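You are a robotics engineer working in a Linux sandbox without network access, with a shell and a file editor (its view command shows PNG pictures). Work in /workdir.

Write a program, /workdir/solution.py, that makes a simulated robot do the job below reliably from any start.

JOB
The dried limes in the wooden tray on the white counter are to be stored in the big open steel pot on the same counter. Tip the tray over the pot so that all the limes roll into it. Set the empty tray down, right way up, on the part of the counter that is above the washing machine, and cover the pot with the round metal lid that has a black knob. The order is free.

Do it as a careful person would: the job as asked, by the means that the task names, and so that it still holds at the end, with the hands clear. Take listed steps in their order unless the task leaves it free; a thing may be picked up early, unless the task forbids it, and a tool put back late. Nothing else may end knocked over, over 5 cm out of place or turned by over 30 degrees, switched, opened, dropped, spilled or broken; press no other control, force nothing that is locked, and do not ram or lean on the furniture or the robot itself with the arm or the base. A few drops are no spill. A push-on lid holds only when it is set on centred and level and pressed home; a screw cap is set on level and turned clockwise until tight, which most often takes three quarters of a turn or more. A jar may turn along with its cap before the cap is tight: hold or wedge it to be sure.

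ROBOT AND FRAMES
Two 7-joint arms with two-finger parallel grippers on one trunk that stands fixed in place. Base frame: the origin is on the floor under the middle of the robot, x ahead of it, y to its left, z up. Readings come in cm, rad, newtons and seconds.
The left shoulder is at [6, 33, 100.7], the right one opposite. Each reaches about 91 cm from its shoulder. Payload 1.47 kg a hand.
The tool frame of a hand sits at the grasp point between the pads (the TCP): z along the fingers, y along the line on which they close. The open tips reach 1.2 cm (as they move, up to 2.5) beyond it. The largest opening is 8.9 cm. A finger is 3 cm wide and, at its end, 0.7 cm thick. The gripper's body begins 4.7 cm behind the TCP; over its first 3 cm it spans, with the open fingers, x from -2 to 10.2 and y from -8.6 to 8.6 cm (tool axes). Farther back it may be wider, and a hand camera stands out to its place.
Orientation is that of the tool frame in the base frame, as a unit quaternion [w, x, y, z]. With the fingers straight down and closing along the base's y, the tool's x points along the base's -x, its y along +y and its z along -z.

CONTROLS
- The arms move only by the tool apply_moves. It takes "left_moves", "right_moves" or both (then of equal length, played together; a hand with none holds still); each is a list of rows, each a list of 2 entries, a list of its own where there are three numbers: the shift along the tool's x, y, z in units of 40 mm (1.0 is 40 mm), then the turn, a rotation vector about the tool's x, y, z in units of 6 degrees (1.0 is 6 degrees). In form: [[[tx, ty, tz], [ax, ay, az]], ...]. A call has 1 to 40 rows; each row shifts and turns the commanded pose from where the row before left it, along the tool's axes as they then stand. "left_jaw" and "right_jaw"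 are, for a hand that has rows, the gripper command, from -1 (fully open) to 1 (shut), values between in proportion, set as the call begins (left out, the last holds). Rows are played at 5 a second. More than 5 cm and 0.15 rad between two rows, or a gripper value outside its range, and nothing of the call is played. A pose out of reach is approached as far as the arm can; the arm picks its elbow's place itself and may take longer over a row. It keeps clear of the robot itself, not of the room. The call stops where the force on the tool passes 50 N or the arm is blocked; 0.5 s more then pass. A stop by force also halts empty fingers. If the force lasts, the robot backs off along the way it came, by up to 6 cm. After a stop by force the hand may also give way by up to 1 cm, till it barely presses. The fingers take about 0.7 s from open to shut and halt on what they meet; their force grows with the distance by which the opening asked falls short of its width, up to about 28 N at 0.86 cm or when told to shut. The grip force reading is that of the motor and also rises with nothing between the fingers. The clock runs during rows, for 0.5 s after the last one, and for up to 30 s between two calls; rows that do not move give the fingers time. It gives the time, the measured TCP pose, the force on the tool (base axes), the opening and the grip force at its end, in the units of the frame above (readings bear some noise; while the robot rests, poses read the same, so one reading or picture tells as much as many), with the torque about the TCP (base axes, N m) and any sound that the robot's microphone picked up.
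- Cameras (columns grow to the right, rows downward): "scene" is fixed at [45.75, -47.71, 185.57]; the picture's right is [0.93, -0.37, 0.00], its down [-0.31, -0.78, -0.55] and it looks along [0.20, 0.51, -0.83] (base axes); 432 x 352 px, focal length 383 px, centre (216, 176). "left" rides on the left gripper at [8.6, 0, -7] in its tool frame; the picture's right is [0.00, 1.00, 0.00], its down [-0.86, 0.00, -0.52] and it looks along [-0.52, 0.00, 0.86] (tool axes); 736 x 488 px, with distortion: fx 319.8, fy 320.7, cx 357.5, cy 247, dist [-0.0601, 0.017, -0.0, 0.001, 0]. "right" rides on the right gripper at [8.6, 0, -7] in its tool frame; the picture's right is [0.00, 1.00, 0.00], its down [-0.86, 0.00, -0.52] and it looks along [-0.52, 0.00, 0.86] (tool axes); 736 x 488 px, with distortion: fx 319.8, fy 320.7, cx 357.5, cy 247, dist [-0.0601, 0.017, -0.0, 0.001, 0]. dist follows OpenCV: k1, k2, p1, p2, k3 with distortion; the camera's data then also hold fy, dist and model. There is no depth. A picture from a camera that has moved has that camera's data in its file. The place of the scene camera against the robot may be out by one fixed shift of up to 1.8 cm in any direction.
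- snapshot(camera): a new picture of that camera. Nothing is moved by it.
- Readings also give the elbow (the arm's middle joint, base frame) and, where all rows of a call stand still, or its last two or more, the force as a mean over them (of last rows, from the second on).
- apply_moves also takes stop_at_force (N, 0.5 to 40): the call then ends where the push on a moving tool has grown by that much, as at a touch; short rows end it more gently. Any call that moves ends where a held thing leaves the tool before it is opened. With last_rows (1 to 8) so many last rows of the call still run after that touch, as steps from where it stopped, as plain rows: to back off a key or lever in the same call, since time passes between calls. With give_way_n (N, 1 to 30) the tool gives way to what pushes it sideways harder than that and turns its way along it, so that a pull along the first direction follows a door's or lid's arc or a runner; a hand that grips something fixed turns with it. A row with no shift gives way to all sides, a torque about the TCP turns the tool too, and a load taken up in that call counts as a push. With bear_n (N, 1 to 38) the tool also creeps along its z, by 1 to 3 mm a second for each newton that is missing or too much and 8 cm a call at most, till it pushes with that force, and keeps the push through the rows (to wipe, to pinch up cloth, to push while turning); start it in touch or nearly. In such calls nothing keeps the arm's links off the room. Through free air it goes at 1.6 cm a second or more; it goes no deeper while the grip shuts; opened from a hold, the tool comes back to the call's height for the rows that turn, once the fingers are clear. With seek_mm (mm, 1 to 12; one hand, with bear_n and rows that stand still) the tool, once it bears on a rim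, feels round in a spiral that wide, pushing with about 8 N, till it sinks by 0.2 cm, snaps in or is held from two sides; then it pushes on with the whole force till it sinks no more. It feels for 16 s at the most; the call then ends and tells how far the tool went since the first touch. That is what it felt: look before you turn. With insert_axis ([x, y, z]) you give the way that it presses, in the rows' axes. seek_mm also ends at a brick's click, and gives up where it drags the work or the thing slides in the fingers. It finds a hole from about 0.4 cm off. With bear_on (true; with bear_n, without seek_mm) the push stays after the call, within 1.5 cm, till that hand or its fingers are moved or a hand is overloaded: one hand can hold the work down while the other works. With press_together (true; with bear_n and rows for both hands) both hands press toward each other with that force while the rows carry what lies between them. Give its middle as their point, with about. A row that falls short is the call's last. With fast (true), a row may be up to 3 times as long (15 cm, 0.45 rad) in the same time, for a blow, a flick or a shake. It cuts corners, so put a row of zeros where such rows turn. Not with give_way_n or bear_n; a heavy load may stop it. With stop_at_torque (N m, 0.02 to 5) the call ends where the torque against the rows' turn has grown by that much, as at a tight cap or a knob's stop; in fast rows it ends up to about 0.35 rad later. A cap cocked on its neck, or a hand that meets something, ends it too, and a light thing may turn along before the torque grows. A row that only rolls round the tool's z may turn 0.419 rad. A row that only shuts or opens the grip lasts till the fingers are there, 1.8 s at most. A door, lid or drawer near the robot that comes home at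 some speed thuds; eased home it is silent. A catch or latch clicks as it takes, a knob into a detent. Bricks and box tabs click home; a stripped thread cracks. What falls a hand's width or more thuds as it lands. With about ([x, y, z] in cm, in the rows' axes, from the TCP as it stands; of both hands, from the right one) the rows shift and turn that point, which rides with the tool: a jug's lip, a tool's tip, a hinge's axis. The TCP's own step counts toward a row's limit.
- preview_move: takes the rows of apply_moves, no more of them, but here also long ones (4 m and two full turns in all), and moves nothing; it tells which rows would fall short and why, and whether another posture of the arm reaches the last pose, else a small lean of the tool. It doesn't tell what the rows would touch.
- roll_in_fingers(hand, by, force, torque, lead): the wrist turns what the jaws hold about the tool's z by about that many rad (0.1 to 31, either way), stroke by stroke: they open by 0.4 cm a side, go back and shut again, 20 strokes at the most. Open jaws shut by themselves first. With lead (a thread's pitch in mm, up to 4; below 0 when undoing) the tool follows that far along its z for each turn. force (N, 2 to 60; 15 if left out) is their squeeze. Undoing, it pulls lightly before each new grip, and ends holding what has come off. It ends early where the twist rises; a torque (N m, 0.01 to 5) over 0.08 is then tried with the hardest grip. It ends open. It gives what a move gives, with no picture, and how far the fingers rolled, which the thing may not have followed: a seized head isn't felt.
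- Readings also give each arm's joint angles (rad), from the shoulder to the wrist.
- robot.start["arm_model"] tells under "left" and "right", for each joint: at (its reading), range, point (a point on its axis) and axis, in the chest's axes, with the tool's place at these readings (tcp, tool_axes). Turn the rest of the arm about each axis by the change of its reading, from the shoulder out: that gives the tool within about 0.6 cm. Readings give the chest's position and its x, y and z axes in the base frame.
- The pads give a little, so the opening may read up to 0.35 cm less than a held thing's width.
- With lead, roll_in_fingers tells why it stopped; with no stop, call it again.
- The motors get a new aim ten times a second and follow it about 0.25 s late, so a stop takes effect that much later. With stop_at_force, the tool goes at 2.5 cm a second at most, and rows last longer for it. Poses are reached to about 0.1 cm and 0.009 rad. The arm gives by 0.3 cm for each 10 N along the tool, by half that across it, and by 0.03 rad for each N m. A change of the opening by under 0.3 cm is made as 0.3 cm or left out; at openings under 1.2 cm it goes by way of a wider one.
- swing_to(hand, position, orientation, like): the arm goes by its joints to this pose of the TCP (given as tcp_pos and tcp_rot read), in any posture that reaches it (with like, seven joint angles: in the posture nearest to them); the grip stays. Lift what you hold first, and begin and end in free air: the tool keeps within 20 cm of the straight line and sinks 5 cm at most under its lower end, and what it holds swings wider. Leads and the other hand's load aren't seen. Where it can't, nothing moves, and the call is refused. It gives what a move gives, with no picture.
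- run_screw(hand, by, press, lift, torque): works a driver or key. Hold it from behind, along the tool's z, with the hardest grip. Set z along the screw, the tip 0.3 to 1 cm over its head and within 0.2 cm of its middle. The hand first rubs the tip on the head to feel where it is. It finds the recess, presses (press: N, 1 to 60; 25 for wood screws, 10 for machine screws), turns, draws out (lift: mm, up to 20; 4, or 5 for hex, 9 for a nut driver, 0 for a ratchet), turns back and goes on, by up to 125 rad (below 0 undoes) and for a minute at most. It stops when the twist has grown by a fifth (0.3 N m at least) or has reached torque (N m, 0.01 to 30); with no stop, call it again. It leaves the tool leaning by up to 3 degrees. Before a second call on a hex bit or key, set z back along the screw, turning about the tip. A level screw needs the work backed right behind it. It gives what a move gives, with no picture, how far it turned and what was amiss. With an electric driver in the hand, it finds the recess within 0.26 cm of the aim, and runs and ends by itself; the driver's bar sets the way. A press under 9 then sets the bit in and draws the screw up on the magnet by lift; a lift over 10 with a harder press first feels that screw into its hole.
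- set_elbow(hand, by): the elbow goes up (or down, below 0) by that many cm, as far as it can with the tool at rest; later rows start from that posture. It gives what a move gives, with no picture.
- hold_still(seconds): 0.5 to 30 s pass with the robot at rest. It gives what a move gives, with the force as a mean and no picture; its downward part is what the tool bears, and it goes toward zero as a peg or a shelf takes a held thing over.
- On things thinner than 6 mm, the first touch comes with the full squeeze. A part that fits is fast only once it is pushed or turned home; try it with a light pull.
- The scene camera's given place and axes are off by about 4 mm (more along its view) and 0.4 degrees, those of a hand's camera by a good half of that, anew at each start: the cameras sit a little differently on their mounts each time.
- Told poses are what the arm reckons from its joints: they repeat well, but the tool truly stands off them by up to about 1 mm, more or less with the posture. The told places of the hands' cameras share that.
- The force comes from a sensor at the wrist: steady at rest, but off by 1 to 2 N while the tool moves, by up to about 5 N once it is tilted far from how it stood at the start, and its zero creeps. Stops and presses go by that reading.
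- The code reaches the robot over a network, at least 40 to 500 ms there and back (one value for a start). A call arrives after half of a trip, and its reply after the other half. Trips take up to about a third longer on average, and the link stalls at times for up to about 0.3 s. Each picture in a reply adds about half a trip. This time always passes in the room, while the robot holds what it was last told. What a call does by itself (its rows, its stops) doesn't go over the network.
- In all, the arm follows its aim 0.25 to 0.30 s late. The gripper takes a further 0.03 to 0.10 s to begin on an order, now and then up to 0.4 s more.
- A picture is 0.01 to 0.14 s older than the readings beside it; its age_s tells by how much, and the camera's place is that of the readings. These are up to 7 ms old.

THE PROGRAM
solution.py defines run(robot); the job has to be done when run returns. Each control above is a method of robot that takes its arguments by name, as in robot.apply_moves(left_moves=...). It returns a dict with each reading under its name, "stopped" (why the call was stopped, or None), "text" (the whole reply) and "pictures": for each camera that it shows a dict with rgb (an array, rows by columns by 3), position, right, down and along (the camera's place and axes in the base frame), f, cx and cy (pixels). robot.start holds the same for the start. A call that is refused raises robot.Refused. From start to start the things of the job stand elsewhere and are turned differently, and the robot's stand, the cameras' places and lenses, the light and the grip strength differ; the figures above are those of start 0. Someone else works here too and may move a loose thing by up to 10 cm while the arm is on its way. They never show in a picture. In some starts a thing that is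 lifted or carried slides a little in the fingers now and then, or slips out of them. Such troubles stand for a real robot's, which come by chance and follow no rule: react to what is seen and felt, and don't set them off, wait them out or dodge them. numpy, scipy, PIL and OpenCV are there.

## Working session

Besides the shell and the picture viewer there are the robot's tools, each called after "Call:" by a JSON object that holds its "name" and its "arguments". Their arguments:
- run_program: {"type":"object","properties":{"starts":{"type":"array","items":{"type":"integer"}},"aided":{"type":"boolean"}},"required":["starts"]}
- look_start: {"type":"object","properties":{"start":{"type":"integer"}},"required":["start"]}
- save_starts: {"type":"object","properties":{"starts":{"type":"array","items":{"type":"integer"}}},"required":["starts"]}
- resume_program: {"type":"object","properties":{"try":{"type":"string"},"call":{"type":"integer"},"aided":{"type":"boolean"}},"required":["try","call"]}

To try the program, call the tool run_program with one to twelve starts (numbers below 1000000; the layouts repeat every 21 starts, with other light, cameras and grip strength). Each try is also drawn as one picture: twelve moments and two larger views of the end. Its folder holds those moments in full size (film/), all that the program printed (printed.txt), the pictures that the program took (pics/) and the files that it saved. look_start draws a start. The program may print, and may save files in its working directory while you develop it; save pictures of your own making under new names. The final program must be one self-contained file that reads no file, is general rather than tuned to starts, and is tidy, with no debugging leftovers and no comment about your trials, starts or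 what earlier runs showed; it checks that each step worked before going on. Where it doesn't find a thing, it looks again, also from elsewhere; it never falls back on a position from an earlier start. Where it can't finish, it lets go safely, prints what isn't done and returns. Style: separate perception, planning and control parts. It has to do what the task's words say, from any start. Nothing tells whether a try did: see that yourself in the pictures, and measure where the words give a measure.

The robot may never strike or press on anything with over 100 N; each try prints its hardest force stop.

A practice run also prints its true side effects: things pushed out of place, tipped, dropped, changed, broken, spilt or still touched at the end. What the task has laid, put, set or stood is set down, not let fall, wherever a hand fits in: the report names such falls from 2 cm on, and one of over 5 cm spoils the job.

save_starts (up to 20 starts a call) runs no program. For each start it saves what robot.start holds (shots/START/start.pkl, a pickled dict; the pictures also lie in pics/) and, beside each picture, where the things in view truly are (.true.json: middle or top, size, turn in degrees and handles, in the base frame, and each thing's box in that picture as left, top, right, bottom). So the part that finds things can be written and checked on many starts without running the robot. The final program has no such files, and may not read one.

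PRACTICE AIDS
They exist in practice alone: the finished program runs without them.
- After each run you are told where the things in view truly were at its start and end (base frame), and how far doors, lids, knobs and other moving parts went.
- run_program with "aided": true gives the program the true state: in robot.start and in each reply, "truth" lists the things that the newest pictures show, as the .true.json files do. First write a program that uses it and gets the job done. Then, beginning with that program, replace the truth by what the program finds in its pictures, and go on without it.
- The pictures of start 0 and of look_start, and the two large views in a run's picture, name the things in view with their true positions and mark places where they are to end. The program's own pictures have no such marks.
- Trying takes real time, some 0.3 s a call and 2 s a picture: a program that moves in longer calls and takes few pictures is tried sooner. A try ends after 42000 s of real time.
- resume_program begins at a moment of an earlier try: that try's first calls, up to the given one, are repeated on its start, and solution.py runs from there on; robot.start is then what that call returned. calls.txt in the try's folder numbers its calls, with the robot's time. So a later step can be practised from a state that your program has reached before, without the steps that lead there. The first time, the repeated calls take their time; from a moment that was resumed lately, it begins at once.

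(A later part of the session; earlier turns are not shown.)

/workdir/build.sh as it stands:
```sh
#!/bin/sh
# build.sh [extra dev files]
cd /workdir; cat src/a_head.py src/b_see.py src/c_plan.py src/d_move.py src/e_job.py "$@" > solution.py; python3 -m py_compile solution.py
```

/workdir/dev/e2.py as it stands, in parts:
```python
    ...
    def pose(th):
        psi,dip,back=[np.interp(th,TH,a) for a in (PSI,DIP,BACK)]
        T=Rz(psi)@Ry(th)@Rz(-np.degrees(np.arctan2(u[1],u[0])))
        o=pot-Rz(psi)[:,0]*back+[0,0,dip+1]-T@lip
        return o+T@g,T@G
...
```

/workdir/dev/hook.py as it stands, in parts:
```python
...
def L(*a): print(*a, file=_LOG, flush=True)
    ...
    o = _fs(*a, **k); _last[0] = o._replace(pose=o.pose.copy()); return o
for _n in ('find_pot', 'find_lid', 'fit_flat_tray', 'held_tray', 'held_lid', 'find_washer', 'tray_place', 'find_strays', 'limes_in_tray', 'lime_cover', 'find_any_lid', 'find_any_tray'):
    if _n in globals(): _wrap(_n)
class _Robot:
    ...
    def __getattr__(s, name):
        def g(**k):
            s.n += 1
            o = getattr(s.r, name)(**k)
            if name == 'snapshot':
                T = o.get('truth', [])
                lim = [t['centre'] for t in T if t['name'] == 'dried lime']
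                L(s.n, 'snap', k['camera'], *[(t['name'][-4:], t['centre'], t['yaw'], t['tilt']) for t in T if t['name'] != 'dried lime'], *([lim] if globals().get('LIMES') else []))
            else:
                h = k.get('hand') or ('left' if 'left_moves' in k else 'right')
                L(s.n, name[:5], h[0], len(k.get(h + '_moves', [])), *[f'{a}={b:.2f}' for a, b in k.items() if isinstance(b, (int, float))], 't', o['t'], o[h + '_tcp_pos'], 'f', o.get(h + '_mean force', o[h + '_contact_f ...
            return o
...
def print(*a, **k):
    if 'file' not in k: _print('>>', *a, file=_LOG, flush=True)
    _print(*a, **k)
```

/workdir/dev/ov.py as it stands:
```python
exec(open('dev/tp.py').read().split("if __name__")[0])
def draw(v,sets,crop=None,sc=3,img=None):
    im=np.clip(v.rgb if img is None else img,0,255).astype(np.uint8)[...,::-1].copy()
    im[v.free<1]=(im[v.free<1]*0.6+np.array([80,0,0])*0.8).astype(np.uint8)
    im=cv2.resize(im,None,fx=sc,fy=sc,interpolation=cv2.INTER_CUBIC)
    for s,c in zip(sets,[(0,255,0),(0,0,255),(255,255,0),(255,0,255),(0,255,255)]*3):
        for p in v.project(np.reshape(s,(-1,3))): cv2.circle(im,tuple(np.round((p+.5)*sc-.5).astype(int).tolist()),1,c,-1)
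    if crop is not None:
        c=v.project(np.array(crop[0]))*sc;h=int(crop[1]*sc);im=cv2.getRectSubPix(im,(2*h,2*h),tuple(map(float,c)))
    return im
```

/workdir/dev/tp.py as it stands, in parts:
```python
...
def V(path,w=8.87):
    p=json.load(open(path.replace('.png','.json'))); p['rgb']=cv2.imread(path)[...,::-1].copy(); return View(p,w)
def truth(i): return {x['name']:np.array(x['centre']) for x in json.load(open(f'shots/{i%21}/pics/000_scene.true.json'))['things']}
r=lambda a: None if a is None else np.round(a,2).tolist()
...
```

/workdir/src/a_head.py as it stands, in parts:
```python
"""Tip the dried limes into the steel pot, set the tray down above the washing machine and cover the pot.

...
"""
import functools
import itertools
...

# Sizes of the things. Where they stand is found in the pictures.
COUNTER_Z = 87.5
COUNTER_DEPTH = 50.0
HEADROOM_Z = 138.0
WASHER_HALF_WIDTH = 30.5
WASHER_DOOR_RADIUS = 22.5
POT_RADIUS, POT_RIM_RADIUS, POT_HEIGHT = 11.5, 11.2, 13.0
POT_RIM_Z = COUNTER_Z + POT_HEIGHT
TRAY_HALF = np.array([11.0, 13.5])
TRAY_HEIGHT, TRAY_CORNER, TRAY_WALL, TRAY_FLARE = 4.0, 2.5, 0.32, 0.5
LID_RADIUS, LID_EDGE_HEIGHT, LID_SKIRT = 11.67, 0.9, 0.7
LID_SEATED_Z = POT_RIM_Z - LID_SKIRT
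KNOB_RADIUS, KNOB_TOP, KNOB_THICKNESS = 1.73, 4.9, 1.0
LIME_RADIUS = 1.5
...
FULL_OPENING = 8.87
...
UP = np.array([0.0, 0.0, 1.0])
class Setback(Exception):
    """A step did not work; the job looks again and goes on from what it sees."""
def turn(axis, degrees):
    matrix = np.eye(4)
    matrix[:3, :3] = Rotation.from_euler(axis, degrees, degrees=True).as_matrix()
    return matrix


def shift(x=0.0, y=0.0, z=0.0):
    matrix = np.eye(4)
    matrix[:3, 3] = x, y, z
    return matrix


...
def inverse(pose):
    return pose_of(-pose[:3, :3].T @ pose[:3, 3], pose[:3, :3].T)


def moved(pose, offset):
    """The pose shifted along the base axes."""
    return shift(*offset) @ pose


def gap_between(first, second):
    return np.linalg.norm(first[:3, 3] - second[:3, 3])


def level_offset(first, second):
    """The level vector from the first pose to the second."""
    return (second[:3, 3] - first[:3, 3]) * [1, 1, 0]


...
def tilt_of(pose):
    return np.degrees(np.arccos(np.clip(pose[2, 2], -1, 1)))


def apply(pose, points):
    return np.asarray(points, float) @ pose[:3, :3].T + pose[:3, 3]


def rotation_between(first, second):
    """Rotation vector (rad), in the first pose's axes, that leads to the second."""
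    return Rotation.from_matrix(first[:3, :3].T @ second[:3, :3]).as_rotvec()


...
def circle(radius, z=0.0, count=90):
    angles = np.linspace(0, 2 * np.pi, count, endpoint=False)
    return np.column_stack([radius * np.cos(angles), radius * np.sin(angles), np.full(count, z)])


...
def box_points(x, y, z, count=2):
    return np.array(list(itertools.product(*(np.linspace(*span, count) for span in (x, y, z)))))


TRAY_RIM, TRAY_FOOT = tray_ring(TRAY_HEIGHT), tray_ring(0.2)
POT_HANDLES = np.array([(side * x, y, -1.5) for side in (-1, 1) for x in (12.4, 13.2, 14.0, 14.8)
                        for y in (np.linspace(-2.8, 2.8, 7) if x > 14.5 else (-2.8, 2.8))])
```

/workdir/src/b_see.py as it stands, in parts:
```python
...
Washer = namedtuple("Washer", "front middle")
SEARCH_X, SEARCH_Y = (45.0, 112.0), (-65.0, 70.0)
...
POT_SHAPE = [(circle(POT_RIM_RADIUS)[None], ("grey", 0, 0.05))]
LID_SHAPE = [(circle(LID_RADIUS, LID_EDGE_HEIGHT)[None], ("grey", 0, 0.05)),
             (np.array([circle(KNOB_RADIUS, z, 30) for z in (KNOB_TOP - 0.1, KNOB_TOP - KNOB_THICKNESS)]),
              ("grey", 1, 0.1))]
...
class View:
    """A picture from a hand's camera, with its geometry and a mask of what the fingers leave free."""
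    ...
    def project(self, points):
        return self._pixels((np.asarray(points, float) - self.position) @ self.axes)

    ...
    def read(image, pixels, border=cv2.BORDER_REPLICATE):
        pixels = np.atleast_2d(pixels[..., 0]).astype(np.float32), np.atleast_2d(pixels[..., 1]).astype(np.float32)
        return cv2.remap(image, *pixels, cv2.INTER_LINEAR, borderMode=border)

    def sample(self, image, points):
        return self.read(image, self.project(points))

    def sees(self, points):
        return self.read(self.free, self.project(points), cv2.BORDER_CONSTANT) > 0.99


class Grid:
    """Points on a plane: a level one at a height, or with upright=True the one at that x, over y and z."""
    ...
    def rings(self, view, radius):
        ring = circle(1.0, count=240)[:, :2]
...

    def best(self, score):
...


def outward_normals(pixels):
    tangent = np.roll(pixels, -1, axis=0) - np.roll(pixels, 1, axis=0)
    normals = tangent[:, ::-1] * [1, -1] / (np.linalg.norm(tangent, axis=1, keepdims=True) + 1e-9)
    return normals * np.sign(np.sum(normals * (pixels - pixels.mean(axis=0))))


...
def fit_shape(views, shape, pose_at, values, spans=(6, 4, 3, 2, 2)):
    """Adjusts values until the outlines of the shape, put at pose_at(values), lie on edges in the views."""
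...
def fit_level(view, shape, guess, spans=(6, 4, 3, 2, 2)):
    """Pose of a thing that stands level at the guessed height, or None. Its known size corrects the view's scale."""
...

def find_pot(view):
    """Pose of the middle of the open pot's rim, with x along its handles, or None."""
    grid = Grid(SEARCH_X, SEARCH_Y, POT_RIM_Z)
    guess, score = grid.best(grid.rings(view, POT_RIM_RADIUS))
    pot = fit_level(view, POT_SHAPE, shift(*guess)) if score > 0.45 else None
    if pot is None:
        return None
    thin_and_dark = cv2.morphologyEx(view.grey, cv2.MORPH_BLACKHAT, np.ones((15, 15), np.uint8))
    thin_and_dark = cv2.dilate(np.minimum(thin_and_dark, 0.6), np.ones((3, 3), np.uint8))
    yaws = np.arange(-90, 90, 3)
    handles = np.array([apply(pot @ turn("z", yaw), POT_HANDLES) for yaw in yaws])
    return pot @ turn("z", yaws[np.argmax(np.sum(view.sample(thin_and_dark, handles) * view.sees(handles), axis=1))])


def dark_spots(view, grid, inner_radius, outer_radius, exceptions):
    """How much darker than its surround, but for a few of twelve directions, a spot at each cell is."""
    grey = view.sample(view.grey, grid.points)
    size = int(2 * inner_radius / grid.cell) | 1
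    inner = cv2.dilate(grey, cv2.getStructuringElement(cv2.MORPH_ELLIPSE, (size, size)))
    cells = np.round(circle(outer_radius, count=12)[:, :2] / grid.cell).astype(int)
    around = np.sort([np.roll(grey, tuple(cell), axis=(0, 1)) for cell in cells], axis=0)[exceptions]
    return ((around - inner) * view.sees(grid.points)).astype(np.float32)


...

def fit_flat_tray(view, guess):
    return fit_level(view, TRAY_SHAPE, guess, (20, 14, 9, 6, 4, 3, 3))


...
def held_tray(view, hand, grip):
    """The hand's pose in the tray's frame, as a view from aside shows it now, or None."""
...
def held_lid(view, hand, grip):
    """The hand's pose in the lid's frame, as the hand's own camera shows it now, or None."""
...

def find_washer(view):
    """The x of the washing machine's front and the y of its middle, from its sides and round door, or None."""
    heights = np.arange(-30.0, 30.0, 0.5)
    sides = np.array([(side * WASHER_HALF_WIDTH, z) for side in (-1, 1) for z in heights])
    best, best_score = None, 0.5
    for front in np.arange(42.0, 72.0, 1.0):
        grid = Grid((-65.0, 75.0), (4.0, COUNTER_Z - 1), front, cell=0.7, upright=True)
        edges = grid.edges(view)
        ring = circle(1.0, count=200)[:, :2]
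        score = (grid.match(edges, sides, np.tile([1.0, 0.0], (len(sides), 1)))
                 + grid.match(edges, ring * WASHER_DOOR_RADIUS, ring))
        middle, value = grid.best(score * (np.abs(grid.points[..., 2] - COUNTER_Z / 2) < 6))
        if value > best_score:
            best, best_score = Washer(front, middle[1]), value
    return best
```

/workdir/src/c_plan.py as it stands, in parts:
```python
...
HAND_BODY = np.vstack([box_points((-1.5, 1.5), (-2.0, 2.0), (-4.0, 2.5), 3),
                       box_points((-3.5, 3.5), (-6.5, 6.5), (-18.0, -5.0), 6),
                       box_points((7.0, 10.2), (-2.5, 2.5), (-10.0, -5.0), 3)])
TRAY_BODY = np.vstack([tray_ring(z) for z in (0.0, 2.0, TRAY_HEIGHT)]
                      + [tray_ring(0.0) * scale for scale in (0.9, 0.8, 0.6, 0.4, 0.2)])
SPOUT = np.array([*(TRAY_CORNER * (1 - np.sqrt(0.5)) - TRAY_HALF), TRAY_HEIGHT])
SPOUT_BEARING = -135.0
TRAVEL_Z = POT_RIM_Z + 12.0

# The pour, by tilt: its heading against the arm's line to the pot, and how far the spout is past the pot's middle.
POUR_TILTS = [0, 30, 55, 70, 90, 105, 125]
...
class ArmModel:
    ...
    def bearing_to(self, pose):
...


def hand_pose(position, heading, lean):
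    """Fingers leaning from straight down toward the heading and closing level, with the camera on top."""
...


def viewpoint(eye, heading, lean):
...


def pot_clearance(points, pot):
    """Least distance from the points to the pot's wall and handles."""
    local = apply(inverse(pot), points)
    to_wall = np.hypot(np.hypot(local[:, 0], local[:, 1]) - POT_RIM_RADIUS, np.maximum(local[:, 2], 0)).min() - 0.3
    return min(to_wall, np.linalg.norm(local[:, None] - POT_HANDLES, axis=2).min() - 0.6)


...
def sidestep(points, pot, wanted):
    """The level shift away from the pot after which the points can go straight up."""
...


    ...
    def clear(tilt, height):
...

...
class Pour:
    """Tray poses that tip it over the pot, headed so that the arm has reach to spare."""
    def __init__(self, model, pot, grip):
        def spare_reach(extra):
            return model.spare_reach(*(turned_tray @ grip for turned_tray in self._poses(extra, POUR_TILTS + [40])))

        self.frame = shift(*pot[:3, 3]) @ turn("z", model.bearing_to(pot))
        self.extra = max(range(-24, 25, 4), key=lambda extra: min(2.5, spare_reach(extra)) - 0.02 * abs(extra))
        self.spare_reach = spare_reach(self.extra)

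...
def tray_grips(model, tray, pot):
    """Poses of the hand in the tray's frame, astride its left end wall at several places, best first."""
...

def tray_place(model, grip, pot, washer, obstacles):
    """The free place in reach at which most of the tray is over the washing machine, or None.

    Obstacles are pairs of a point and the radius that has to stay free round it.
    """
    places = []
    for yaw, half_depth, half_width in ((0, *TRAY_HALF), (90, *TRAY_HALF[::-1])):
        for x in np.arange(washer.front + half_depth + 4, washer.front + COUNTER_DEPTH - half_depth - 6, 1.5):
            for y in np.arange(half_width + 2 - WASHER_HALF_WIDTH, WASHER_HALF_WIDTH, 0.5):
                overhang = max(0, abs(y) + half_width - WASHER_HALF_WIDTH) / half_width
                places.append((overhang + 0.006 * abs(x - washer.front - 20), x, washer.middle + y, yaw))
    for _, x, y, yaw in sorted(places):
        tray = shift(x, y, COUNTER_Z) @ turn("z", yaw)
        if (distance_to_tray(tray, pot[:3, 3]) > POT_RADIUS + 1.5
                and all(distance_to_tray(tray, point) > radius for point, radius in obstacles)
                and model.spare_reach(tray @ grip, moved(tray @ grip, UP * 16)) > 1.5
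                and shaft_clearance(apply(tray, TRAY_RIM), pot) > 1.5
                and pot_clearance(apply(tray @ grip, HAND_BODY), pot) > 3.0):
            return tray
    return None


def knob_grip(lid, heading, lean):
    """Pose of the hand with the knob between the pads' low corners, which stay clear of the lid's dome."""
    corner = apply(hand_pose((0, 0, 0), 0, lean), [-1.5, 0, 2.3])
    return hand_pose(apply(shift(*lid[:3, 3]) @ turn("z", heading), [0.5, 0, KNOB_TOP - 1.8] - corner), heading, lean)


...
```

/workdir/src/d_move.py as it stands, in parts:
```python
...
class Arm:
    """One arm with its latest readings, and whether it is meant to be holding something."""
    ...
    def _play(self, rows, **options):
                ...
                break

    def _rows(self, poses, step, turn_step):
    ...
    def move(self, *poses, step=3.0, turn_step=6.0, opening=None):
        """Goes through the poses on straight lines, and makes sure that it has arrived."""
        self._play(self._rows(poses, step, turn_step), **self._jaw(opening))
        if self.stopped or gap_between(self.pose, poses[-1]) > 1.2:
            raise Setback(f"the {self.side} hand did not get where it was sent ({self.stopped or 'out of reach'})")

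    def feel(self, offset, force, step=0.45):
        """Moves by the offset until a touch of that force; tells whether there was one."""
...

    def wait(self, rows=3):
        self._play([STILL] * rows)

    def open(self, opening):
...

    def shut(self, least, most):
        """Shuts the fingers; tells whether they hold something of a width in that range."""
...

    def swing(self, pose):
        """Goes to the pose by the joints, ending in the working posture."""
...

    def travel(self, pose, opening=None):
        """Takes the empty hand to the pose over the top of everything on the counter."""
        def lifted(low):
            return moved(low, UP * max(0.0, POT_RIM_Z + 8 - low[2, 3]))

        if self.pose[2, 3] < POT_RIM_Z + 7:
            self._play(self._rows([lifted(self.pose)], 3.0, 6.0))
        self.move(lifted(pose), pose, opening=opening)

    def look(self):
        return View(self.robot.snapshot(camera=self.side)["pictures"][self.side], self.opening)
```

View /workdir/v/a.png

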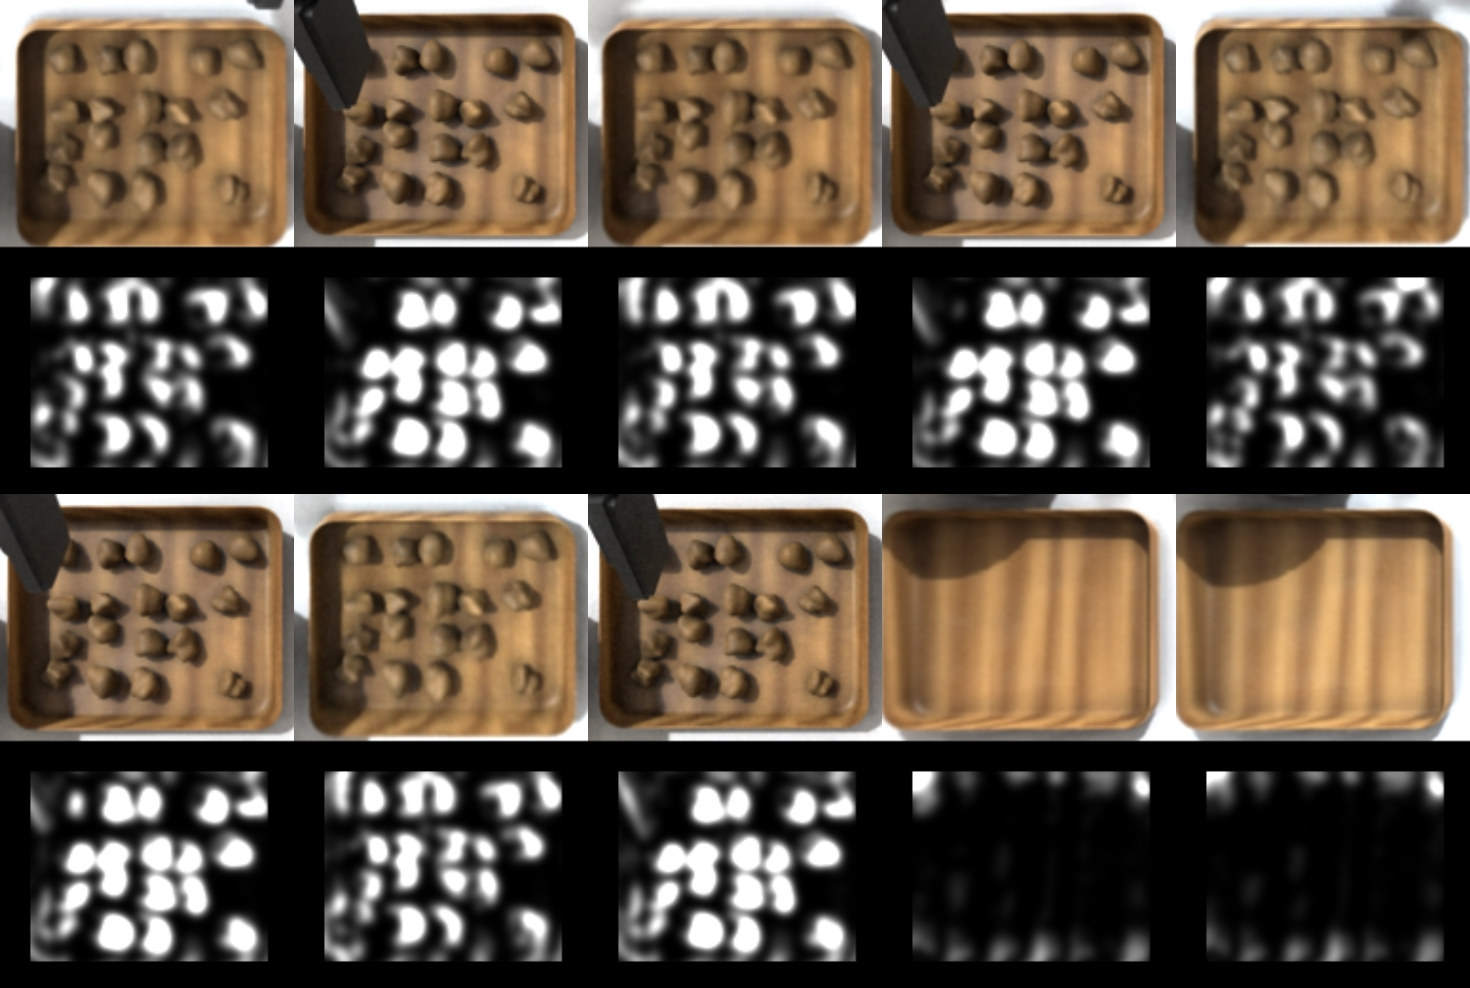

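```bash
cd /workdir; python3 - <<'E'
s=open('src/a_head.py').read()
s=s.replace("LID_RADIUS, LID_EDGE_HEIGHT, LID_SKIRT = 11.67, 0.9, 0.7\nLID_SEATED_Z = POT_RIM_Z - LID_SKIRT","LID_RADIUS, LID_EDGE_HEIGHT = 11.7, 0.8").replace("HEADROOM_Z = 138.0\n","")
s+='''POT_HULL = np.vstack([circle(POT_RADIUS), circle(POT_RADIUS, -POT_HEIGHT)])
'''
open('src/a_head.py','w').write(s)

s=open('src/b_see.py').read()
a=s.index("def find_pot"); b=s.index("def dark_spots")
s=s[:a]+'''def handle_scores(view, pots):
    """For each pose of the pot, how much of its handles lies on thin dark lines in the picture."""
    thin_and_dark = cv2.morphologyEx(view.grey, cv2.MORPH_BLACKHAT, np.ones((15, 15), np.uint8))
    thin_and_dark = cv2.dilate(np.minimum(thin_and_dark / 0.6, 1), np.ones((3, 3), np.uint8))
    handles = np.array([apply(pot, POT_HANDLES) for pot in pots])
    return np.mean(view.sample(thin_and_dark, handles) * view.sees(handles), axis=1)


def find_pot(view):
    """Pose of the middle of the open pot's rim, with x along its handles, or None."""
    grid = Grid(SEARCH_X, SEARCH_Y, POT_RIM_Z)
    guess, score = grid.best(grid.rings(view, POT_RIM_RADIUS))
    pot = fit_level(view, POT_SHAPE, shift(*guess)) if score > 0.45 else None
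    if pot is None:
        return None
    turned = [pot @ turn("z", yaw) for yaw in range(-90, 90, 3)]
    return turned[np.argmax(handle_scores(view, turned))]


def pot_stands_at(view, pot):
    """Tells by its handles whether the pot, even if covered, is still there."""
    nearby = [pot @ shift(x, y) @ turn("z", yaw)
              for x, y, yaw in itertools.product((-0.4, 0, 0.4), (-0.4, 0, 0.4), (-3, 0, 3))]
    return handle_scores(view, nearby).max() > 0.42


'''+s[b:]
a=s.index("def dark_spots"); b=s.index("def fit_flat_tray")
s=s[:a]+'''def knob_contrast(view, grid):
    """How much darker than nearly all of its surround a spot of a knob's size is, at each cell."""
    grey = view.sample(view.grey, grid.points)
    inner = cv2.dilate(grey, disc(1.0 / grid.cell))
    cells = np.round(circle(4.6, count=12)[:, :2] / grid.cell).astype(int)
    around = np.sort([np.roll(grey, tuple(cell), axis=(0, 1)) for cell in cells], axis=0)[2]
    return ((around - inner) * view.sees(grid.points)).astype(np.float32)


def find_lid(view):
    """Pose of the middle of the lid's underside, if it lies level on the counter or on the pot, or None."""
    for rest_z in (COUNTER_Z, POT_RIM_Z):
        grid = Grid(SEARCH_X, SEARCH_Y, rest_z + LID_EDGE_HEIGHT)
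        darkness = knob_contrast(view, Grid(SEARCH_X, SEARCH_Y, rest_z + KNOB_TOP - 0.4))
        has_knob = np.clip(cv2.dilate(darkness, disc(2)) / 0.5, 0, 1)
        guess, score = grid.best(grid.rings(view, LID_RADIUS) * has_knob)
        lid = fit_level(view, LID_SHAPE, shift(*guess[:2], rest_z), (9, 6, 4, 3, 3)) if score > 0.3 else None
        if lid is not None:
            return lid
    return None


'''+s[b:]
s=s.replace("def outward_normals",'''def disc(radius):
    return cv2.getStructuringElement(cv2.MORPH_ELLIPSE, (2 * int(radius) + 1,) * 2)


def outward_normals''')
s=s.replace("def find_washer",'''def lime_evidence(view, tray):
    """The depth of the darkest spot of a lime's size in the tray; grain and cast shadows are long, and give none."""
    grid = Grid((-14, 14), (-16.5, 16.5), LIME_RADIUS, cell=0.2)
    points = apply(tray, grid.points)
    grey = cv2.GaussianBlur(view.sample(view.grey, points), (0, 0), 0.8)
    lines = np.ones((31, 1)), np.ones((1, 31)), np.eye(23), np.eye(23)[::-1]
    depth = np.min([cv2.morphologyEx(grey, cv2.MORPH_BLACKHAT, line.astype(np.uint8)) for line in lines], axis=0)
    inside = np.all(np.abs(grid.points[..., :2]) < TRAY_HALF - 2.4, axis=-1) & view.sees(points)
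    return np.max(cv2.GaussianBlur(depth, (0, 0), 2.5) * inside)


def pot_holds_limes(view, pot):
    grid = Grid((-10, 10), (-10, 10), LIME_RADIUS - POT_HEIGHT)
    brown = view.sample(view.brown, apply(pot, grid.points)) > 0.04
    return np.sum(brown & (np.linalg.norm(grid.points[..., :2], axis=-1) < 10)) * grid.cell ** 2 > 4


def find_strays(view, washer, hulls):
    """Middles of the limes that lie loose on the counter, outside the outlines of the given sets of points."""
    known = np.zeros(view.grey.shape, np.uint8)
    for hull in hulls:
        cv2.fillConvexPoly(known, cv2.convexHull(view.project(hull).astype(np.int32)), 1)
    loose = (view.brown > 0.045) & (view.grey < np.log(140)) & (cv2.dilate(known, disc(3)) == 0)
    grid = Grid((washer.front, washer.front + COUNTER_DEPTH), (washer.middle - 50, washer.middle + 48),
                COUNTER_Z + LIME_RADIUS, cell=0.2)
    patches = np.pad((view.sample(loose.astype(np.float32), grid.points) > 0.5) & view.sees(grid.points), 1)
    patches = cv2.morphologyEx(patches.astype(np.uint8), cv2.MORPH_CLOSE, disc(1))
    inset = cv2.distanceTransform(patches, cv2.DIST_L2, 5)[1:-1, 1:-1] * grid.cell
    limes = []
    while inset.max() > 0.6 * LIME_RADIUS:
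        middle, radius = grid.best(inset)
        inset[np.linalg.norm(grid.points - middle, axis=-1) < 1.7 * max(radius, LIME_RADIUS)] = 0
        if radius < 1.6 * LIME_RADIUS:
            limes.append(middle)
    return limes


def find_washer''')
open('src/b_see.py','w').write(s)

s=open('src/c_plan.py').read()
s=s.replace("TRAVEL_Z = POT_RIM_Z + 12.0\n","CARRY_Z, TRAVEL_Z = POT_RIM_Z + 3.0, POT_RIM_Z + 10.0\n")
s=s.replace('''def pot_clearance''','''def at_height(pose, z):
    return moved(pose, UP * (z - pose[2, 3]))


def facing(model, pose):
    """The place of the pose, level and turned along the arm's line to it."""
    return shift(*pose[:3, 3]) @ turn("z", model.bearing_to(pose))


def pot_clearance''')
s=s.replace("self.frame = shift(*pot[:3, 3]) @ turn(\"z\", model.bearing_to(pot))","self.frame = facing(model, pot)")
a=s.index("def knob_grip")
s=s[:a]+'''def grip_slip(first, second):
    """How far the tray's wall has sunk out of the fingers, and how far it has turned in them."""
    return second[2, 3] - first[2, 3], np.degrees(np.linalg.norm(rotation_between(first, second)))


def pinch(lean, height):
    """Pose of the hand round a small thing at the origin, with the pads' low corners at that height."""
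    return hand_pose([0.5, 0, height] - apply(hand_pose((0, 0, 0), 0, lean), [-1.5, 0, 2.3]), 0, lean)


def knob_grip(model, *places):
    """Pose of the hand in the lid's frame, leaning just enough to reach all the places."""
    def spare_reach(grip):
        return model.spare_reach(*(moved(facing(model, place) @ grip, UP * height)
                                   for place in places for height in (0, 5)))

    return max((pinch(lean, KNOB_TOP - 1.8) for lean in range(55, 76, 4)), key=lambda grip: min(spare_reach(grip), 2.5))


def lime_grip(model, lime, pot, obstacles):
    """Pose of the hand round a lime on the counter, clear of the pot and the obstacles' points, or None."""
    place = facing(model, shift(lime[0], lime[1], COUNTER_Z))
    open_hand = np.vstack([HAND_BODY, box_points((-1.5, 1.5), (-3.3, 3.3), (-2.0, 2.3), 3)])
    options = itertools.product(range(-90, 91, 15), range(10, 66, 11))
    for heading, lean in sorted(options, key=lambda option: abs(option[0]) + option[1]):
        hand = place @ turn("z", heading) @ pinch(lean, 0.5)
        points = np.vstack([apply(moved(hand, UP * height), open_hand) for height in (0, 4, 8)])
        if (model.spare_reach(hand, at_height(hand, TRAVEL_Z)) > 1.0 and pot_clearance(points, pot) > 0.5
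                and np.linalg.norm(points[:, None] - obstacles, axis=2).min() > 0.8):
            return hand
    return None
'''
open('src/c_plan.py','w').write(s)

s=open('src/d_move.py').read()
a=s.index("    def travel"); b=s.index("    def look")
s=s[:a]+'''    def travel(self, pose, opening=None):
        """Takes the hand to the pose over the top of everything on the counter."""
        if self.pose[2, 3] < TRAVEL_Z - 1:
            self._play(self._rows([at_height(self.pose, TRAVEL_Z)], 3.0, 6.0))
        if pose[2, 3] < TRAVEL_Z:
            self.move(at_height(pose, TRAVEL_Z), pose, opening=opening)
        elif not self.is_at(pose) or (opening is not None and abs(opening - self.opening) > 0.3):
            self.move(pose, opening=opening)

    def is_at(self, pose):
        return gap_between(self.pose, pose) < 1.2 and np.linalg.norm(rotation_between(self.pose, pose)) < 0.07

'''+s[b:]
s=s.replace("if self.stopped or gap_between(self.pose, poses[-1]) > 1.2:","if self.stopped or not self.is_at(poses[-1]):")
s=s.replace('''    def wait(''','''    def sweep(self, offset, force):
        """Moves by the offset while bearing on what is under the fingertips."""
        self._play(self._rows([moved(self.pose, offset)], 0.4, 6.0), bear_n=force)

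    def wait(''')
open('src/d_move.py','w').write(s)
E
cat > src/e_job.py <<'E'


# ------------------------------------------------------------------------------------------------- the job

HOME = {"right": viewpoint((48, -14, 132), 0, 55), "left": viewpoint((48, 26, 132), 0, 55)}
LOOKOUTS = [("left", viewpoint((60, 36, 132), -15, 48)), ("right", viewpoint((60, -24, 132), 15, 48)),
            ("left", viewpoint((36, 26, 130), 0, 38)), ("right", viewpoint((36, -12, 130), 0, 38))]
WALL_OPENING, KNOB_OPENING, LIME_OPENING = 2.2, 6.5, 5.0


class Job:
    """Looks, takes the next step that is still needed, and looks again until none is."""

    def __init__(self, robot):
        self.robot = robot
        self.failures = (Setback, robot.Refused)
        self.left, self.right = Arm(robot, "left"), Arm(robot, "right")
        self.arms = {"left": self.left, "right": self.right}
        self.views = {}
        self.washer = self.pot = self.tray = self.lid = None
        self.strays, self.fumbled, self.blocked = [], [], []
        self.tray_grip = self.lid_grip = None
        self.tray_set_at = self.lid_set_at = None
        self.tray_empty, self.pot_filled, self.pot_in_place = False, False, True
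        self.pours = self.regrips = 0

    # The order of the work

    def work(self):
        setbacks = 0
        for _ in range(30):
            try:
                self.survey()
                step = self.next_step()
                if step is None:
                    return
                step()
            except self.failures as reason:
                print(f"Setback: {reason}")
                self.let_go()
                setbacks += 1
                if setbacks == 10:
                    return

    def next_step(self):
        must_gather = any(self.worth_trying(lime) for lime in self.strays)
        must_pour = not self.tray_empty and self.pours < 5
        if self.is_covered() and (must_gather or must_pour or not self.pot_in_place):
            return self.uncover_pot
        if must_gather:
            return self.gather_stray
        if must_pour:
            return self.empty_tray
        if not self.tray_is_placed():
            return self.move_tray
        return None if self.lid_is_placed() else self.cover_pot

    def not_done(self):
        checks = {"the tray is not known to be empty": self.tray_empty,
                  "no limes were seen in the pot": self.pot_filled,
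                  f"{len(self.strays)} lime(s) lie on the counter": not self.strays,
                  "the tray is not set down above the washing machine": self.tray_is_placed(),
                  "the pot is not covered": self.lid_is_placed()}
        return [text for text, passed in checks.items() if not passed]

    def is_covered(self):
        return self.lid is not None and self.lid[2, 3] > COUNTER_Z + POT_HEIGHT / 2

    def tray_is_placed(self):
        return self.tray is not None and self.tray_set_at is not None and gap_between(self.tray, self.tray_set_at) < 2.5

    def lid_is_placed(self):
        return (self.is_covered() and self.lid_set_at is not None and self.pot_in_place
                and gap_between(self.lid, self.pot) < 0.9)

    def worth_trying(self, lime):
        return sum(np.linalg.norm(lime - place) < 2.5 for place in self.fumbled) < 2

    def let_go(self):
        """Puts down what a hand still holds, and takes both hands clear."""
        for arm, put_down in ((self.left, self.set_tray_down), (self.right, self.return_lid)):
            with contextlib.suppress(*self.failures):
                if arm.holding and (self.tray_grip if arm is self.left else self.lid_grip) is not None:
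                    put_down()
            with contextlib.suppress(*self.failures):
                if arm.holding:
                    arm.feel(UP * (COUNTER_Z - arm.pose[2, 3]), 7)
                    arm.open(arm.opening + 2)
        self.tray_grip = self.lid_grip = None
        for arm in (self.right, self.left):
            with contextlib.suppress(*self.failures):
                self.go_home(arm)

    def go_home(self, arm):
        try:
            arm.travel(HOME[arm.side], opening=FULL_OPENING)
        except Setback:
            arm.swing(HOME[arm.side])
            arm.open(FULL_OPENING)

    # Looking

    def survey(self):
        for arm in (self.right, self.left):
            if self.views:
                self.go_home(arm)
            else:
                arm.swing(HOME[arm.side])
        self.views = {side: arm.look() for side, arm in self.arms.items()}
        self.tray = self.lid = None
        if self.washer is None:
            first_views = [View(self.robot.start["pictures"][side], FULL_OPENING) for side in self.arms]
            self.washer = self.find("washing machine", find_washer, first_views)
        from_right = [self.views["right"], self.views["left"]]
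        self.lid = self.find("lid", find_lid, from_right)
        if self.is_covered() and self.pot is not None:
            self.pot_in_place = any(pot_stands_at(view, self.pot) for view in from_right)
        else:
            self.pot, self.pot_in_place = self.find("pot", find_pot, from_right), True
        self.tray = self.find("tray", find_tray, from_right[::-1])
        self.strays = []
        for view in from_right:
            self.note_strays(view)

    def find(self, name, finder, views):
        """What the finder makes of the first view that shows the thing, going to other viewpoints if need be."""
        for view in itertools.chain(views, (self.look_from(*lookout) for lookout in LOOKOUTS)):
            found = finder(view)
            if found is not None:
                return found
        raise Setback(f"the {name} is not to be seen standing as it should")

    def look_from(self, side, pose):
        self.arms[side].travel(pose, opening=FULL_OPENING)
        view = self.arms[side].look()
        self.go_home(self.arms[side])
        return view

    def strays_in(self, view):
        return find_strays(view, self.washer, [apply(self.pot, POT_HULL), apply(self.tray, TRAY_BODY)])

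    def note_strays(self, view):
        self.strays += [lime for lime in self.strays_in(view)
                        if all(np.linalg.norm(lime - other) > 2.2 for other in self.strays)]

    def watch_tray(self):
        """Sees with the right hand's camera how the tray lies in the left hand, and whether the pot has moved."""
        view = self.right.look()
        pot = find_pot(view)
        if pot is not None and gap_between(pot, self.pot) > 1.5:
            self.pot = pot
        grip = held_tray(view, self.left.pose, self.tray_grip)
        if grip is not None:
            self.tray_grip = grip
        return grip is not None

    # The tray

    def empty_tray(self):
        first_grip = self.take_tray()
        self.check_hold(first_grip)
        self.tip_tray(0, 40, 1.6)
        self.watch_tray()
        self.check_hold(first_grip)
        self.pours += 1
        self.tip_tray(40, POUR_TILTS[-1], 1.3)
        self.left.wait()
        self.set_tray_down()
        self.left.travel(viewpoint(self.tray[:3, 3] + [-10, 0, 32], 0, 36), opening=FULL_OPENING)
        view = self.left.look()
        tray = fit_flat_tray(view, self.tray)
        self.tray_empty = tray is not None and lime_evidence(view, tray) < 0.25

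    def move_tray(self):
        self.take_tray()
        self.set_tray_down()

    def take_tray(self):
        """Takes the tray by its end wall and lifts it above the pot's rim; gives the grip as it was taken."""
        arm = self.left
        self.right.travel(viewpoint(self.pot[:3, 3] + [-20, -40, 31.5], 67, 88), opening=FULL_OPENING)
        if not any(self.straddle_wall(grip) for grip in tray_grips(arm.model, self.tray, self.pot)):
            raise Setback("the fingers do not get down astride the tray's wall")
        if not arm.shut(0.15, 0.7):
            arm.open(WALL_OPENING + arm.opening)
            raise Setback("the fingers did not close on the tray's wall")
        self.tray_set_at = None
        taken_at = arm.pose
        self.tray_grip = first_grip = inverse(self.tray) @ taken_at
        aside = self.lift(arm, self.tray, TRAY_RIM)
        if not self.watch_tray():
            self.tray_grip = None
            arm.move(aside, moved(taken_at, UP * 2), step=1.5)
            raise Setback("the tray does not lie in the hand as it should")
        return first_grip

    def straddle_wall(self, grip):
        """Lowers the open fingers on both sides of the wall, rolling a lime aside if one is in the way."""
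        arm = self.left
        for _ in range(3):
            arm.travel(moved(self.tray @ grip, UP * 9), opening=WALL_OPENING)
            expected, self.tray = self.tray, fit_flat_tray(arm.look(), self.tray)
            if self.tray is None or gap_between(self.tray, expected) > 2.5:
                raise Setback("the tray is no longer where it was seen")
            hand = self.tray @ grip
            arm.move(moved(hand, UP * 4.6))
            arm.feel(-UP * 4.6, 4)
            if arm.pose[2, 3] < hand[2, 3] + 0.4:
                return True
            inward = -self.tray[:3, 1]
            arm.move(moved(arm.pose, UP * 1.5 - inward * 1.9), opening=4.5)
            arm.feel(-UP * 3, 3)
            arm.sweep(inward * 3.4, 2)
        return False

    def lift(self, arm, thing, outline):
        """Lifts a thing to the carrying height without brushing the pot; gives the pose from which it went up."""
        start = arm.pose
        arm.move(moved(start, UP * 1.5), step=0.5)
        aside = moved(arm.pose, sidestep(apply(thing, outline), self.pot, 2.0) * (thing[2, 3] < POT_RIM_Z - 1))
        arm.move(aside, moved(aside, UP * (CARRY_Z - thing[2, 3] - 1.5)), step=1.4)
        return aside

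    def check_hold(self, first_grip):
        sunk, turned = grip_slip(first_grip, self.tray_grip)
        if self.regrips < 2 and (sunk > 1.3 or turned > 9):
            self.regrips += 1
            raise Setback("the tray has slid in the fingers and has to be taken anew")

    def tip_tray(self, first, last, pace, raised=0.0):
        path = Pour(self.left.model, self.pot, self.tray_grip).path(first, last, pace)
        self.left.move(*(moved(tray @ self.tray_grip, UP * raised) for tray in path), step=2.5, turn_step=5.5)

    def set_tray_down(self):
        arm = self.left
        tilt = tilt_of(arm.pose @ inverse(self.tray_grip))
        if tilt > 12:
            self.tip_tray(tilt, 0, 4.0, raised=2.0)
        for _ in range(3):
            place = self.hover_with_tray()
            hand = place @ self.tray_grip
            arm.move(moved(hand, UP * 2.5), step=1.6)
            if arm.feel(-UP * 4.5, 6) and arm.pose[2, 3] < hand[2, 3] + 1.6:
                arm.open(WALL_OPENING)
                self.tray, self.tray_set_at, self.tray_grip = place, place, None
                arm.move(moved(arm.pose, UP * 6))
                return
            self.blocked.append(place[:3, 3])
            arm.move(at_height(place, CARRY_Z) @ self.tray_grip, step=1.6)
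        raise Setback("the tray does not come to rest on the counter")

    def hover_with_tray(self):
        """Carries the tray over the place where it is to stand, and gives that place."""
        for look_again in (True, False):
            obstacles = ([(self.lid[:3, 3], LID_RADIUS + 1.5)] + [(lime, LIME_RADIUS + 1) for lime in self.strays])
            place = tray_place(self.left.model, self.tray_grip, self.pot, self.washer, obstacles, self.blocked)
            if place is None:
                raise Setback("there is no room for the tray above the washing machine")
            self.left.move(at_height(place, CARRY_Z + 1) @ self.tray_grip, step=2.0, turn_step=4.5)
            if look_again:
                self.watch_tray()
        return place

    # Limes that missed the pot

    def gather_stray(self):
        """Puts a loose lime back in the tray, or in the pot if the hand that has it does not reach the tray."""
        lime = next(lime for lime in self.strays if self.worth_trying(lime))
        self.fumbled.append(lime)
        obstacles = np.vstack([apply(self.tray, TRAY_BODY[:360]), apply(self.lid, LID_BODY)])
        plans = ((arm, lime_grip(arm.model, lime, self.pot, obstacles)) for arm in (self.left, self.right))
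        arm, hand = next((plan for plan in plans if plan[1] is not None), (None, None))
        if arm is None:
            print("A lime lies where no hand can take it")
            return
        other = self.right if arm is self.left else self.left
        other.travel(moved(HOME[other.side], [0, 18 if other is self.left else -28, 0]))
        arm.travel(moved(hand, UP * 9), opening=FULL_OPENING)
        seen = min(self.strays_in(arm.look()), key=lambda found: np.linalg.norm(found - lime), default=None)
        if seen is None or np.linalg.norm(seen - lime) > 2.5:
            return
        hand = moved(hand, seen - lime)
        arm.move(moved(hand, UP * 4), opening=LIME_OPENING)
        arm.feel(-UP * 4, 5)
        if not arm.shut(1.2, 4.5):
            arm.open(LIME_OPENING)
            return
        over_tray, over_pot = (facing(arm.model, place) @ pinch(lean, 4.0)
                               for place, lean in ((self.tray, 40), (self.pot, 60)))
        if arm.model.spare_reach(over_tray, at_height(over_tray, TRAVEL_Z)) > 1.0:
            arm.travel(over_tray)
            arm.feel(-UP * 2.8, 3)
            self.tray_empty = False
        else:
            arm.travel(over_pot)
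        arm.open(LIME_OPENING)

    # The lid

    def cover_pot(self):
        arm = self.right
        grip = knob_grip(arm.model, self.lid, self.pot)
        if not self.is_covered():
            arm.travel(moved(facing(arm.model, self.pot) @ shift(-9.5) @ grip, UP * 11), opening=FULL_OPENING)
            view = arm.look()
            pot = find_pot(view)
            if pot is None or gap_between(pot, self.pot) > 2.5:
                raise Setback("the pot is no longer where it was seen")
            self.pot, self.pot_filled = pot, pot_holds_limes(view, pot)
            self.note_strays(view)
            if self.next_step() != self.cover_pot:
                return
        self.take_lid(grip)
        pot = find_pot(self.left.look()) if not self.is_covered() else None
        if pot is not None and gap_between(pot, self.pot) > 1.5:
            self.pot = pot
        self.set_lid_down(self.pot)
        self.lid_set_at = self.pot

    def uncover_pot(self):
        place = shift(self.washer.front + 17, self.lid[1, 3] - 36, COUNTER_Z)
        self.take_lid(knob_grip(self.right.model, self.lid, place))
        self.set_lid_down(place)

    def return_lid(self):
        self.set_lid_down(self.lid)

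    def take_lid(self, grip):
        arm = self.right
        arm.travel(facing(arm.model, self.lid) @ grip @ shift(3, 0, -9), opening=FULL_OPENING)
        seen = find_lid(arm.look())
        if seen is None or gap_between(seen, self.lid) > 2.5:
            raise Setback("the lid is no longer where it was seen")
        self.lid = facing(arm.model, seen)
        arm.move(moved(self.lid @ grip, UP * 3), opening=KNOB_OPENING)
        arm.feel(-UP * 3, 5)
        if not arm.shut(2.9, 4.3):
            arm.open(KNOB_OPENING)
            raise Setback("the fingers did not close on the lid's knob")
        self.lid_set_at = None
        self.lid_grip = inverse(self.lid) @ arm.pose
        self.lift(arm, self.lid, circle(LID_RADIUS + 0.2))

    def set_lid_down(self, place):
        arm = self.right
        place = facing(arm.model, place)
        arm.move(at_height(place, CARRY_Z) @ self.lid_grip, step=1.6)
        grip = held_lid(arm.look(), arm.pose, self.lid_grip)
        hand = place @ self.lid_grip
        if grip is not None:
            hand = moved(hand, level_offset(arm.pose @ inverse(grip), place))
        arm.move(moved(hand, UP * 2.5), step=1.6)
        if not arm.feel(-UP * 4, 8, step=0.3):
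            raise Setback("the lid found no support")
        arm.open(KNOB_OPENING)
        self.lid_grip = None
        arm.move(moved(arm.pose, UP * 4))


def run(robot):
    job = Job(robot)
    job.work()
    job.let_go()
    missing = job.not_done()
    print("Not done: " + "; ".join(missing) if missing else "Done.")
E
python3 - <<'E'
s=open('/workdir/src/a_head.py').read()
s=s.replace("import functools","import contextlib\nimport functools")
open('/workdir/src/a_head.py','w').write(s)
s=open('/workdir/src/c_plan.py').read()
s=s.replace("SPOUT = np","LID_BODY = np.vstack([circle(LID_RADIUS, 0.5), circle(9.0, 1.5), circle(KNOB_RADIUS, KNOB_TOP, 12)])\nSPOUT = np",1)
s=s.replace("def tray_place(model, grip, pot, washer, obstacles):","def tray_place(model, grip, pot, washer, obstacles, blocked):").replace("has to stay free round it.","has to stay free round it; blocked places are not tried again.")
s=s.replace("                and model.spare_reach(tray @ grip, moved(tray @ grip, UP * 16))","                and all(np.linalg.norm(tray[:3, 3] - point) > 5 for point in blocked)\n                and model.spare_reach(tray @ grip, moved(tray @ grip, UP * 17))")
open('/workdir/src/c_plan.py','w').write(s)
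s=open('/workdir/dev/hook.py').read()
s=s.replace("'limes_in_tray', 'lime_cover'","'lime_evidence', 'pot_holds_limes', 'pot_stands_at'")
s=s.replace("s.n += 1\n            o = getattr(s.r, name)(**k)","s.n += 1\n            o = getattr(s.r, name)(**k)\n            if name == 'snapshot': s.p = getattr(s, 'p', 0) + 1")
s=s.replace("L(s.n, 'snap', k['camera'],","L(s.n, 'snap', k['camera'], f'pic{s.n + s.p}',").replace("o['stopped'] or ''","(o['stopped'] or '')[:75]")
open('/workdir/dev/hook.py','w').write(s)
E
cat > /tmp/s.py <<'E'
exec(open('dev/ov.py').read()+open('src/c_plan.py').read())
for d in sorted(glob.glob('runs/012_*')):
    T=truth(int(d.split('start')[1]));pot=shift(*T['festive pot'][:2],100.5);tr=shift(*T['dried lime tray'][:2],87.5)
    fs=sorted(x for x in glob.glob(d+'/pics/*.png') if '000_' not in x);w=Washer(pot[0,3]-25,pot[1,3])
    vs=[V(f,2.2 if k==3 else 8.87) for k,f in enumerate(fs)]
    print([r(find_strays(v,w,[apply(pot,POT_HULL),apply(tr,TRAY_BODY)])) for v in vs],pot_holds_limes(vs[4],pot),[r(handle_scores(v,[pot@shift(x,y) for x,y in((0,0),(1.5,0),(0,1.5),(-3,3))])) for v in vs[:2]])
pot=shift(77,5,100.5)
print(pot_holds_limes(V('runs/013_start1/pics/050_right.png'),pot),[r(handle_scores(V(f'runs/013_start1/pics/{n}.png'),[pot@shift(x,y) for x,y in((0,0),(.4,0),(-.4,0),(0,.4),(1.5,0),(0,1.5),(-3,3),(3,0))])) for n in('077_left','078_right')])
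E
python3 /tmp/s.py; ./build.sh dev/hook.py
```

```text
[[], [], [], [], [], []] False [[0.6600000262260437, 0.47999998927116394, 0.6700000166893005, 0.07999999821186066], [0.5199999809265137, 0.3400000035762787, 0.3700000047683716, 0.07999999821186066]]
[[], [], [], [], [], []] False [[0.550000011920929, 0.41999998688697815, 0.6499999761581421, 0.05999999865889549], [0.800000011920929, 0.4399999976158142, 0.4699999988079071, 0.029999999329447746]]
[[], [], [], [], [], []] False [[0.8100000023841858, 0.5299999713897705, 0.4000000059604645, 0.14000000059604645], [0.6000000238418579, 0.3499999940395355, 0.2800000011920929, 0.17000000178813934]]
[[], [], [], [], [], []] False [[0.5600000023841858, 0.4300000071525574, 0.7099999785423279, 0.25], [0.7599999904632568, 0.4300000071525574, 0.4399999976158142, 0.019999999552965164]]
[[], [], [], [], [], []] False [[0.800000011920929, 0.5699999928474426, 0.5899999737739563, 0.10000000149011612], [0.7400000095367432, 0.4000000059604645, 0.4699999988079071, 0.10999999940395355]]
[[], [], [], [], [], []] False [[0.8100000023841858, 0.699999988079071, 0.4699999988079071, 0.10000000149011612], [0.4699999988079071, 0.23999999463558197, 0.2800000011920929, 0.15000000596046448]]
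True [[0.5699999928474426, 0.49000000953674316, 0.33000001311302185, 0.699999988079071, 0.4000000059604645, 0.6000000238418579, 0.029999999329447746, 0.33000001311302185], [0.44999998807907104, 0.44999998807907104, 0.3400000035762787, 0.38999998569488525, 0.33000001311302185, 0.2800000011920929, 0.10000000149011612, 0.23999999463558197]]
```

```bash
cd /workdir; cat > /tmp/h.py <<'E'
exec(open('dev/ov.py').read())
from scipy.optimize import minimize
D=[]
for d in sorted(glob.glob('runs/012_*')):
    fs=sorted(x for x in glob.glob(d+'/pics/*.png') if '000_' not in x)
    for k in (0,1,4):
        v=V(fs[k]);p=find_pot(v);f=fit_shape([v],POT_SHAPE,lambda q:shift(*q),p[:3,3]).pose
        D.append((v,f,cv2.GaussianBlur(np.minimum(cv2.morphologyEx(v.grey,cv2.MORPH_BLACKHAT,np.ones((15,15),np.uint8)),1.2),(0,0),1.5)))
def H(x):
    w,R,z0,z1=x
    return np.array([(s*a,y,z0+(z1-z0)*(a-11.3)/(R-11.3)) for s in(-1,1) for a in np.linspace(12.2,R,4) for y in (np.linspace(-w,w,7) if a==R else (-w,w))])
c=lambda x:-np.mean([v.sample(b,apply(p,H(x))[:13]).mean()+.3*v.sample(b,apply(p,H(x))[19:]).mean() for v,p,b in D])
for x0 in([2.8,14.8,-1.5,-1.5],[3,14.5,-2.5,-2]):
    o=minimize(c,x0,method='Nelder-Mead');print(o.x.round(2),o.fun)
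cv2.imwrite('v/a.png',np.hstack([draw(v,[apply(p,H(o.x))],(p[:3,3]+[-3,0,-2],120),2) for v,p,b in D[3:6]]))
E
python3 /tmp/h.py
```

```text
[ 2.53 14.6  -2.3  -2.01] -1.0608468055725098
[ 2.53 14.61 -2.32 -2.01] -1.0608329772949219
```

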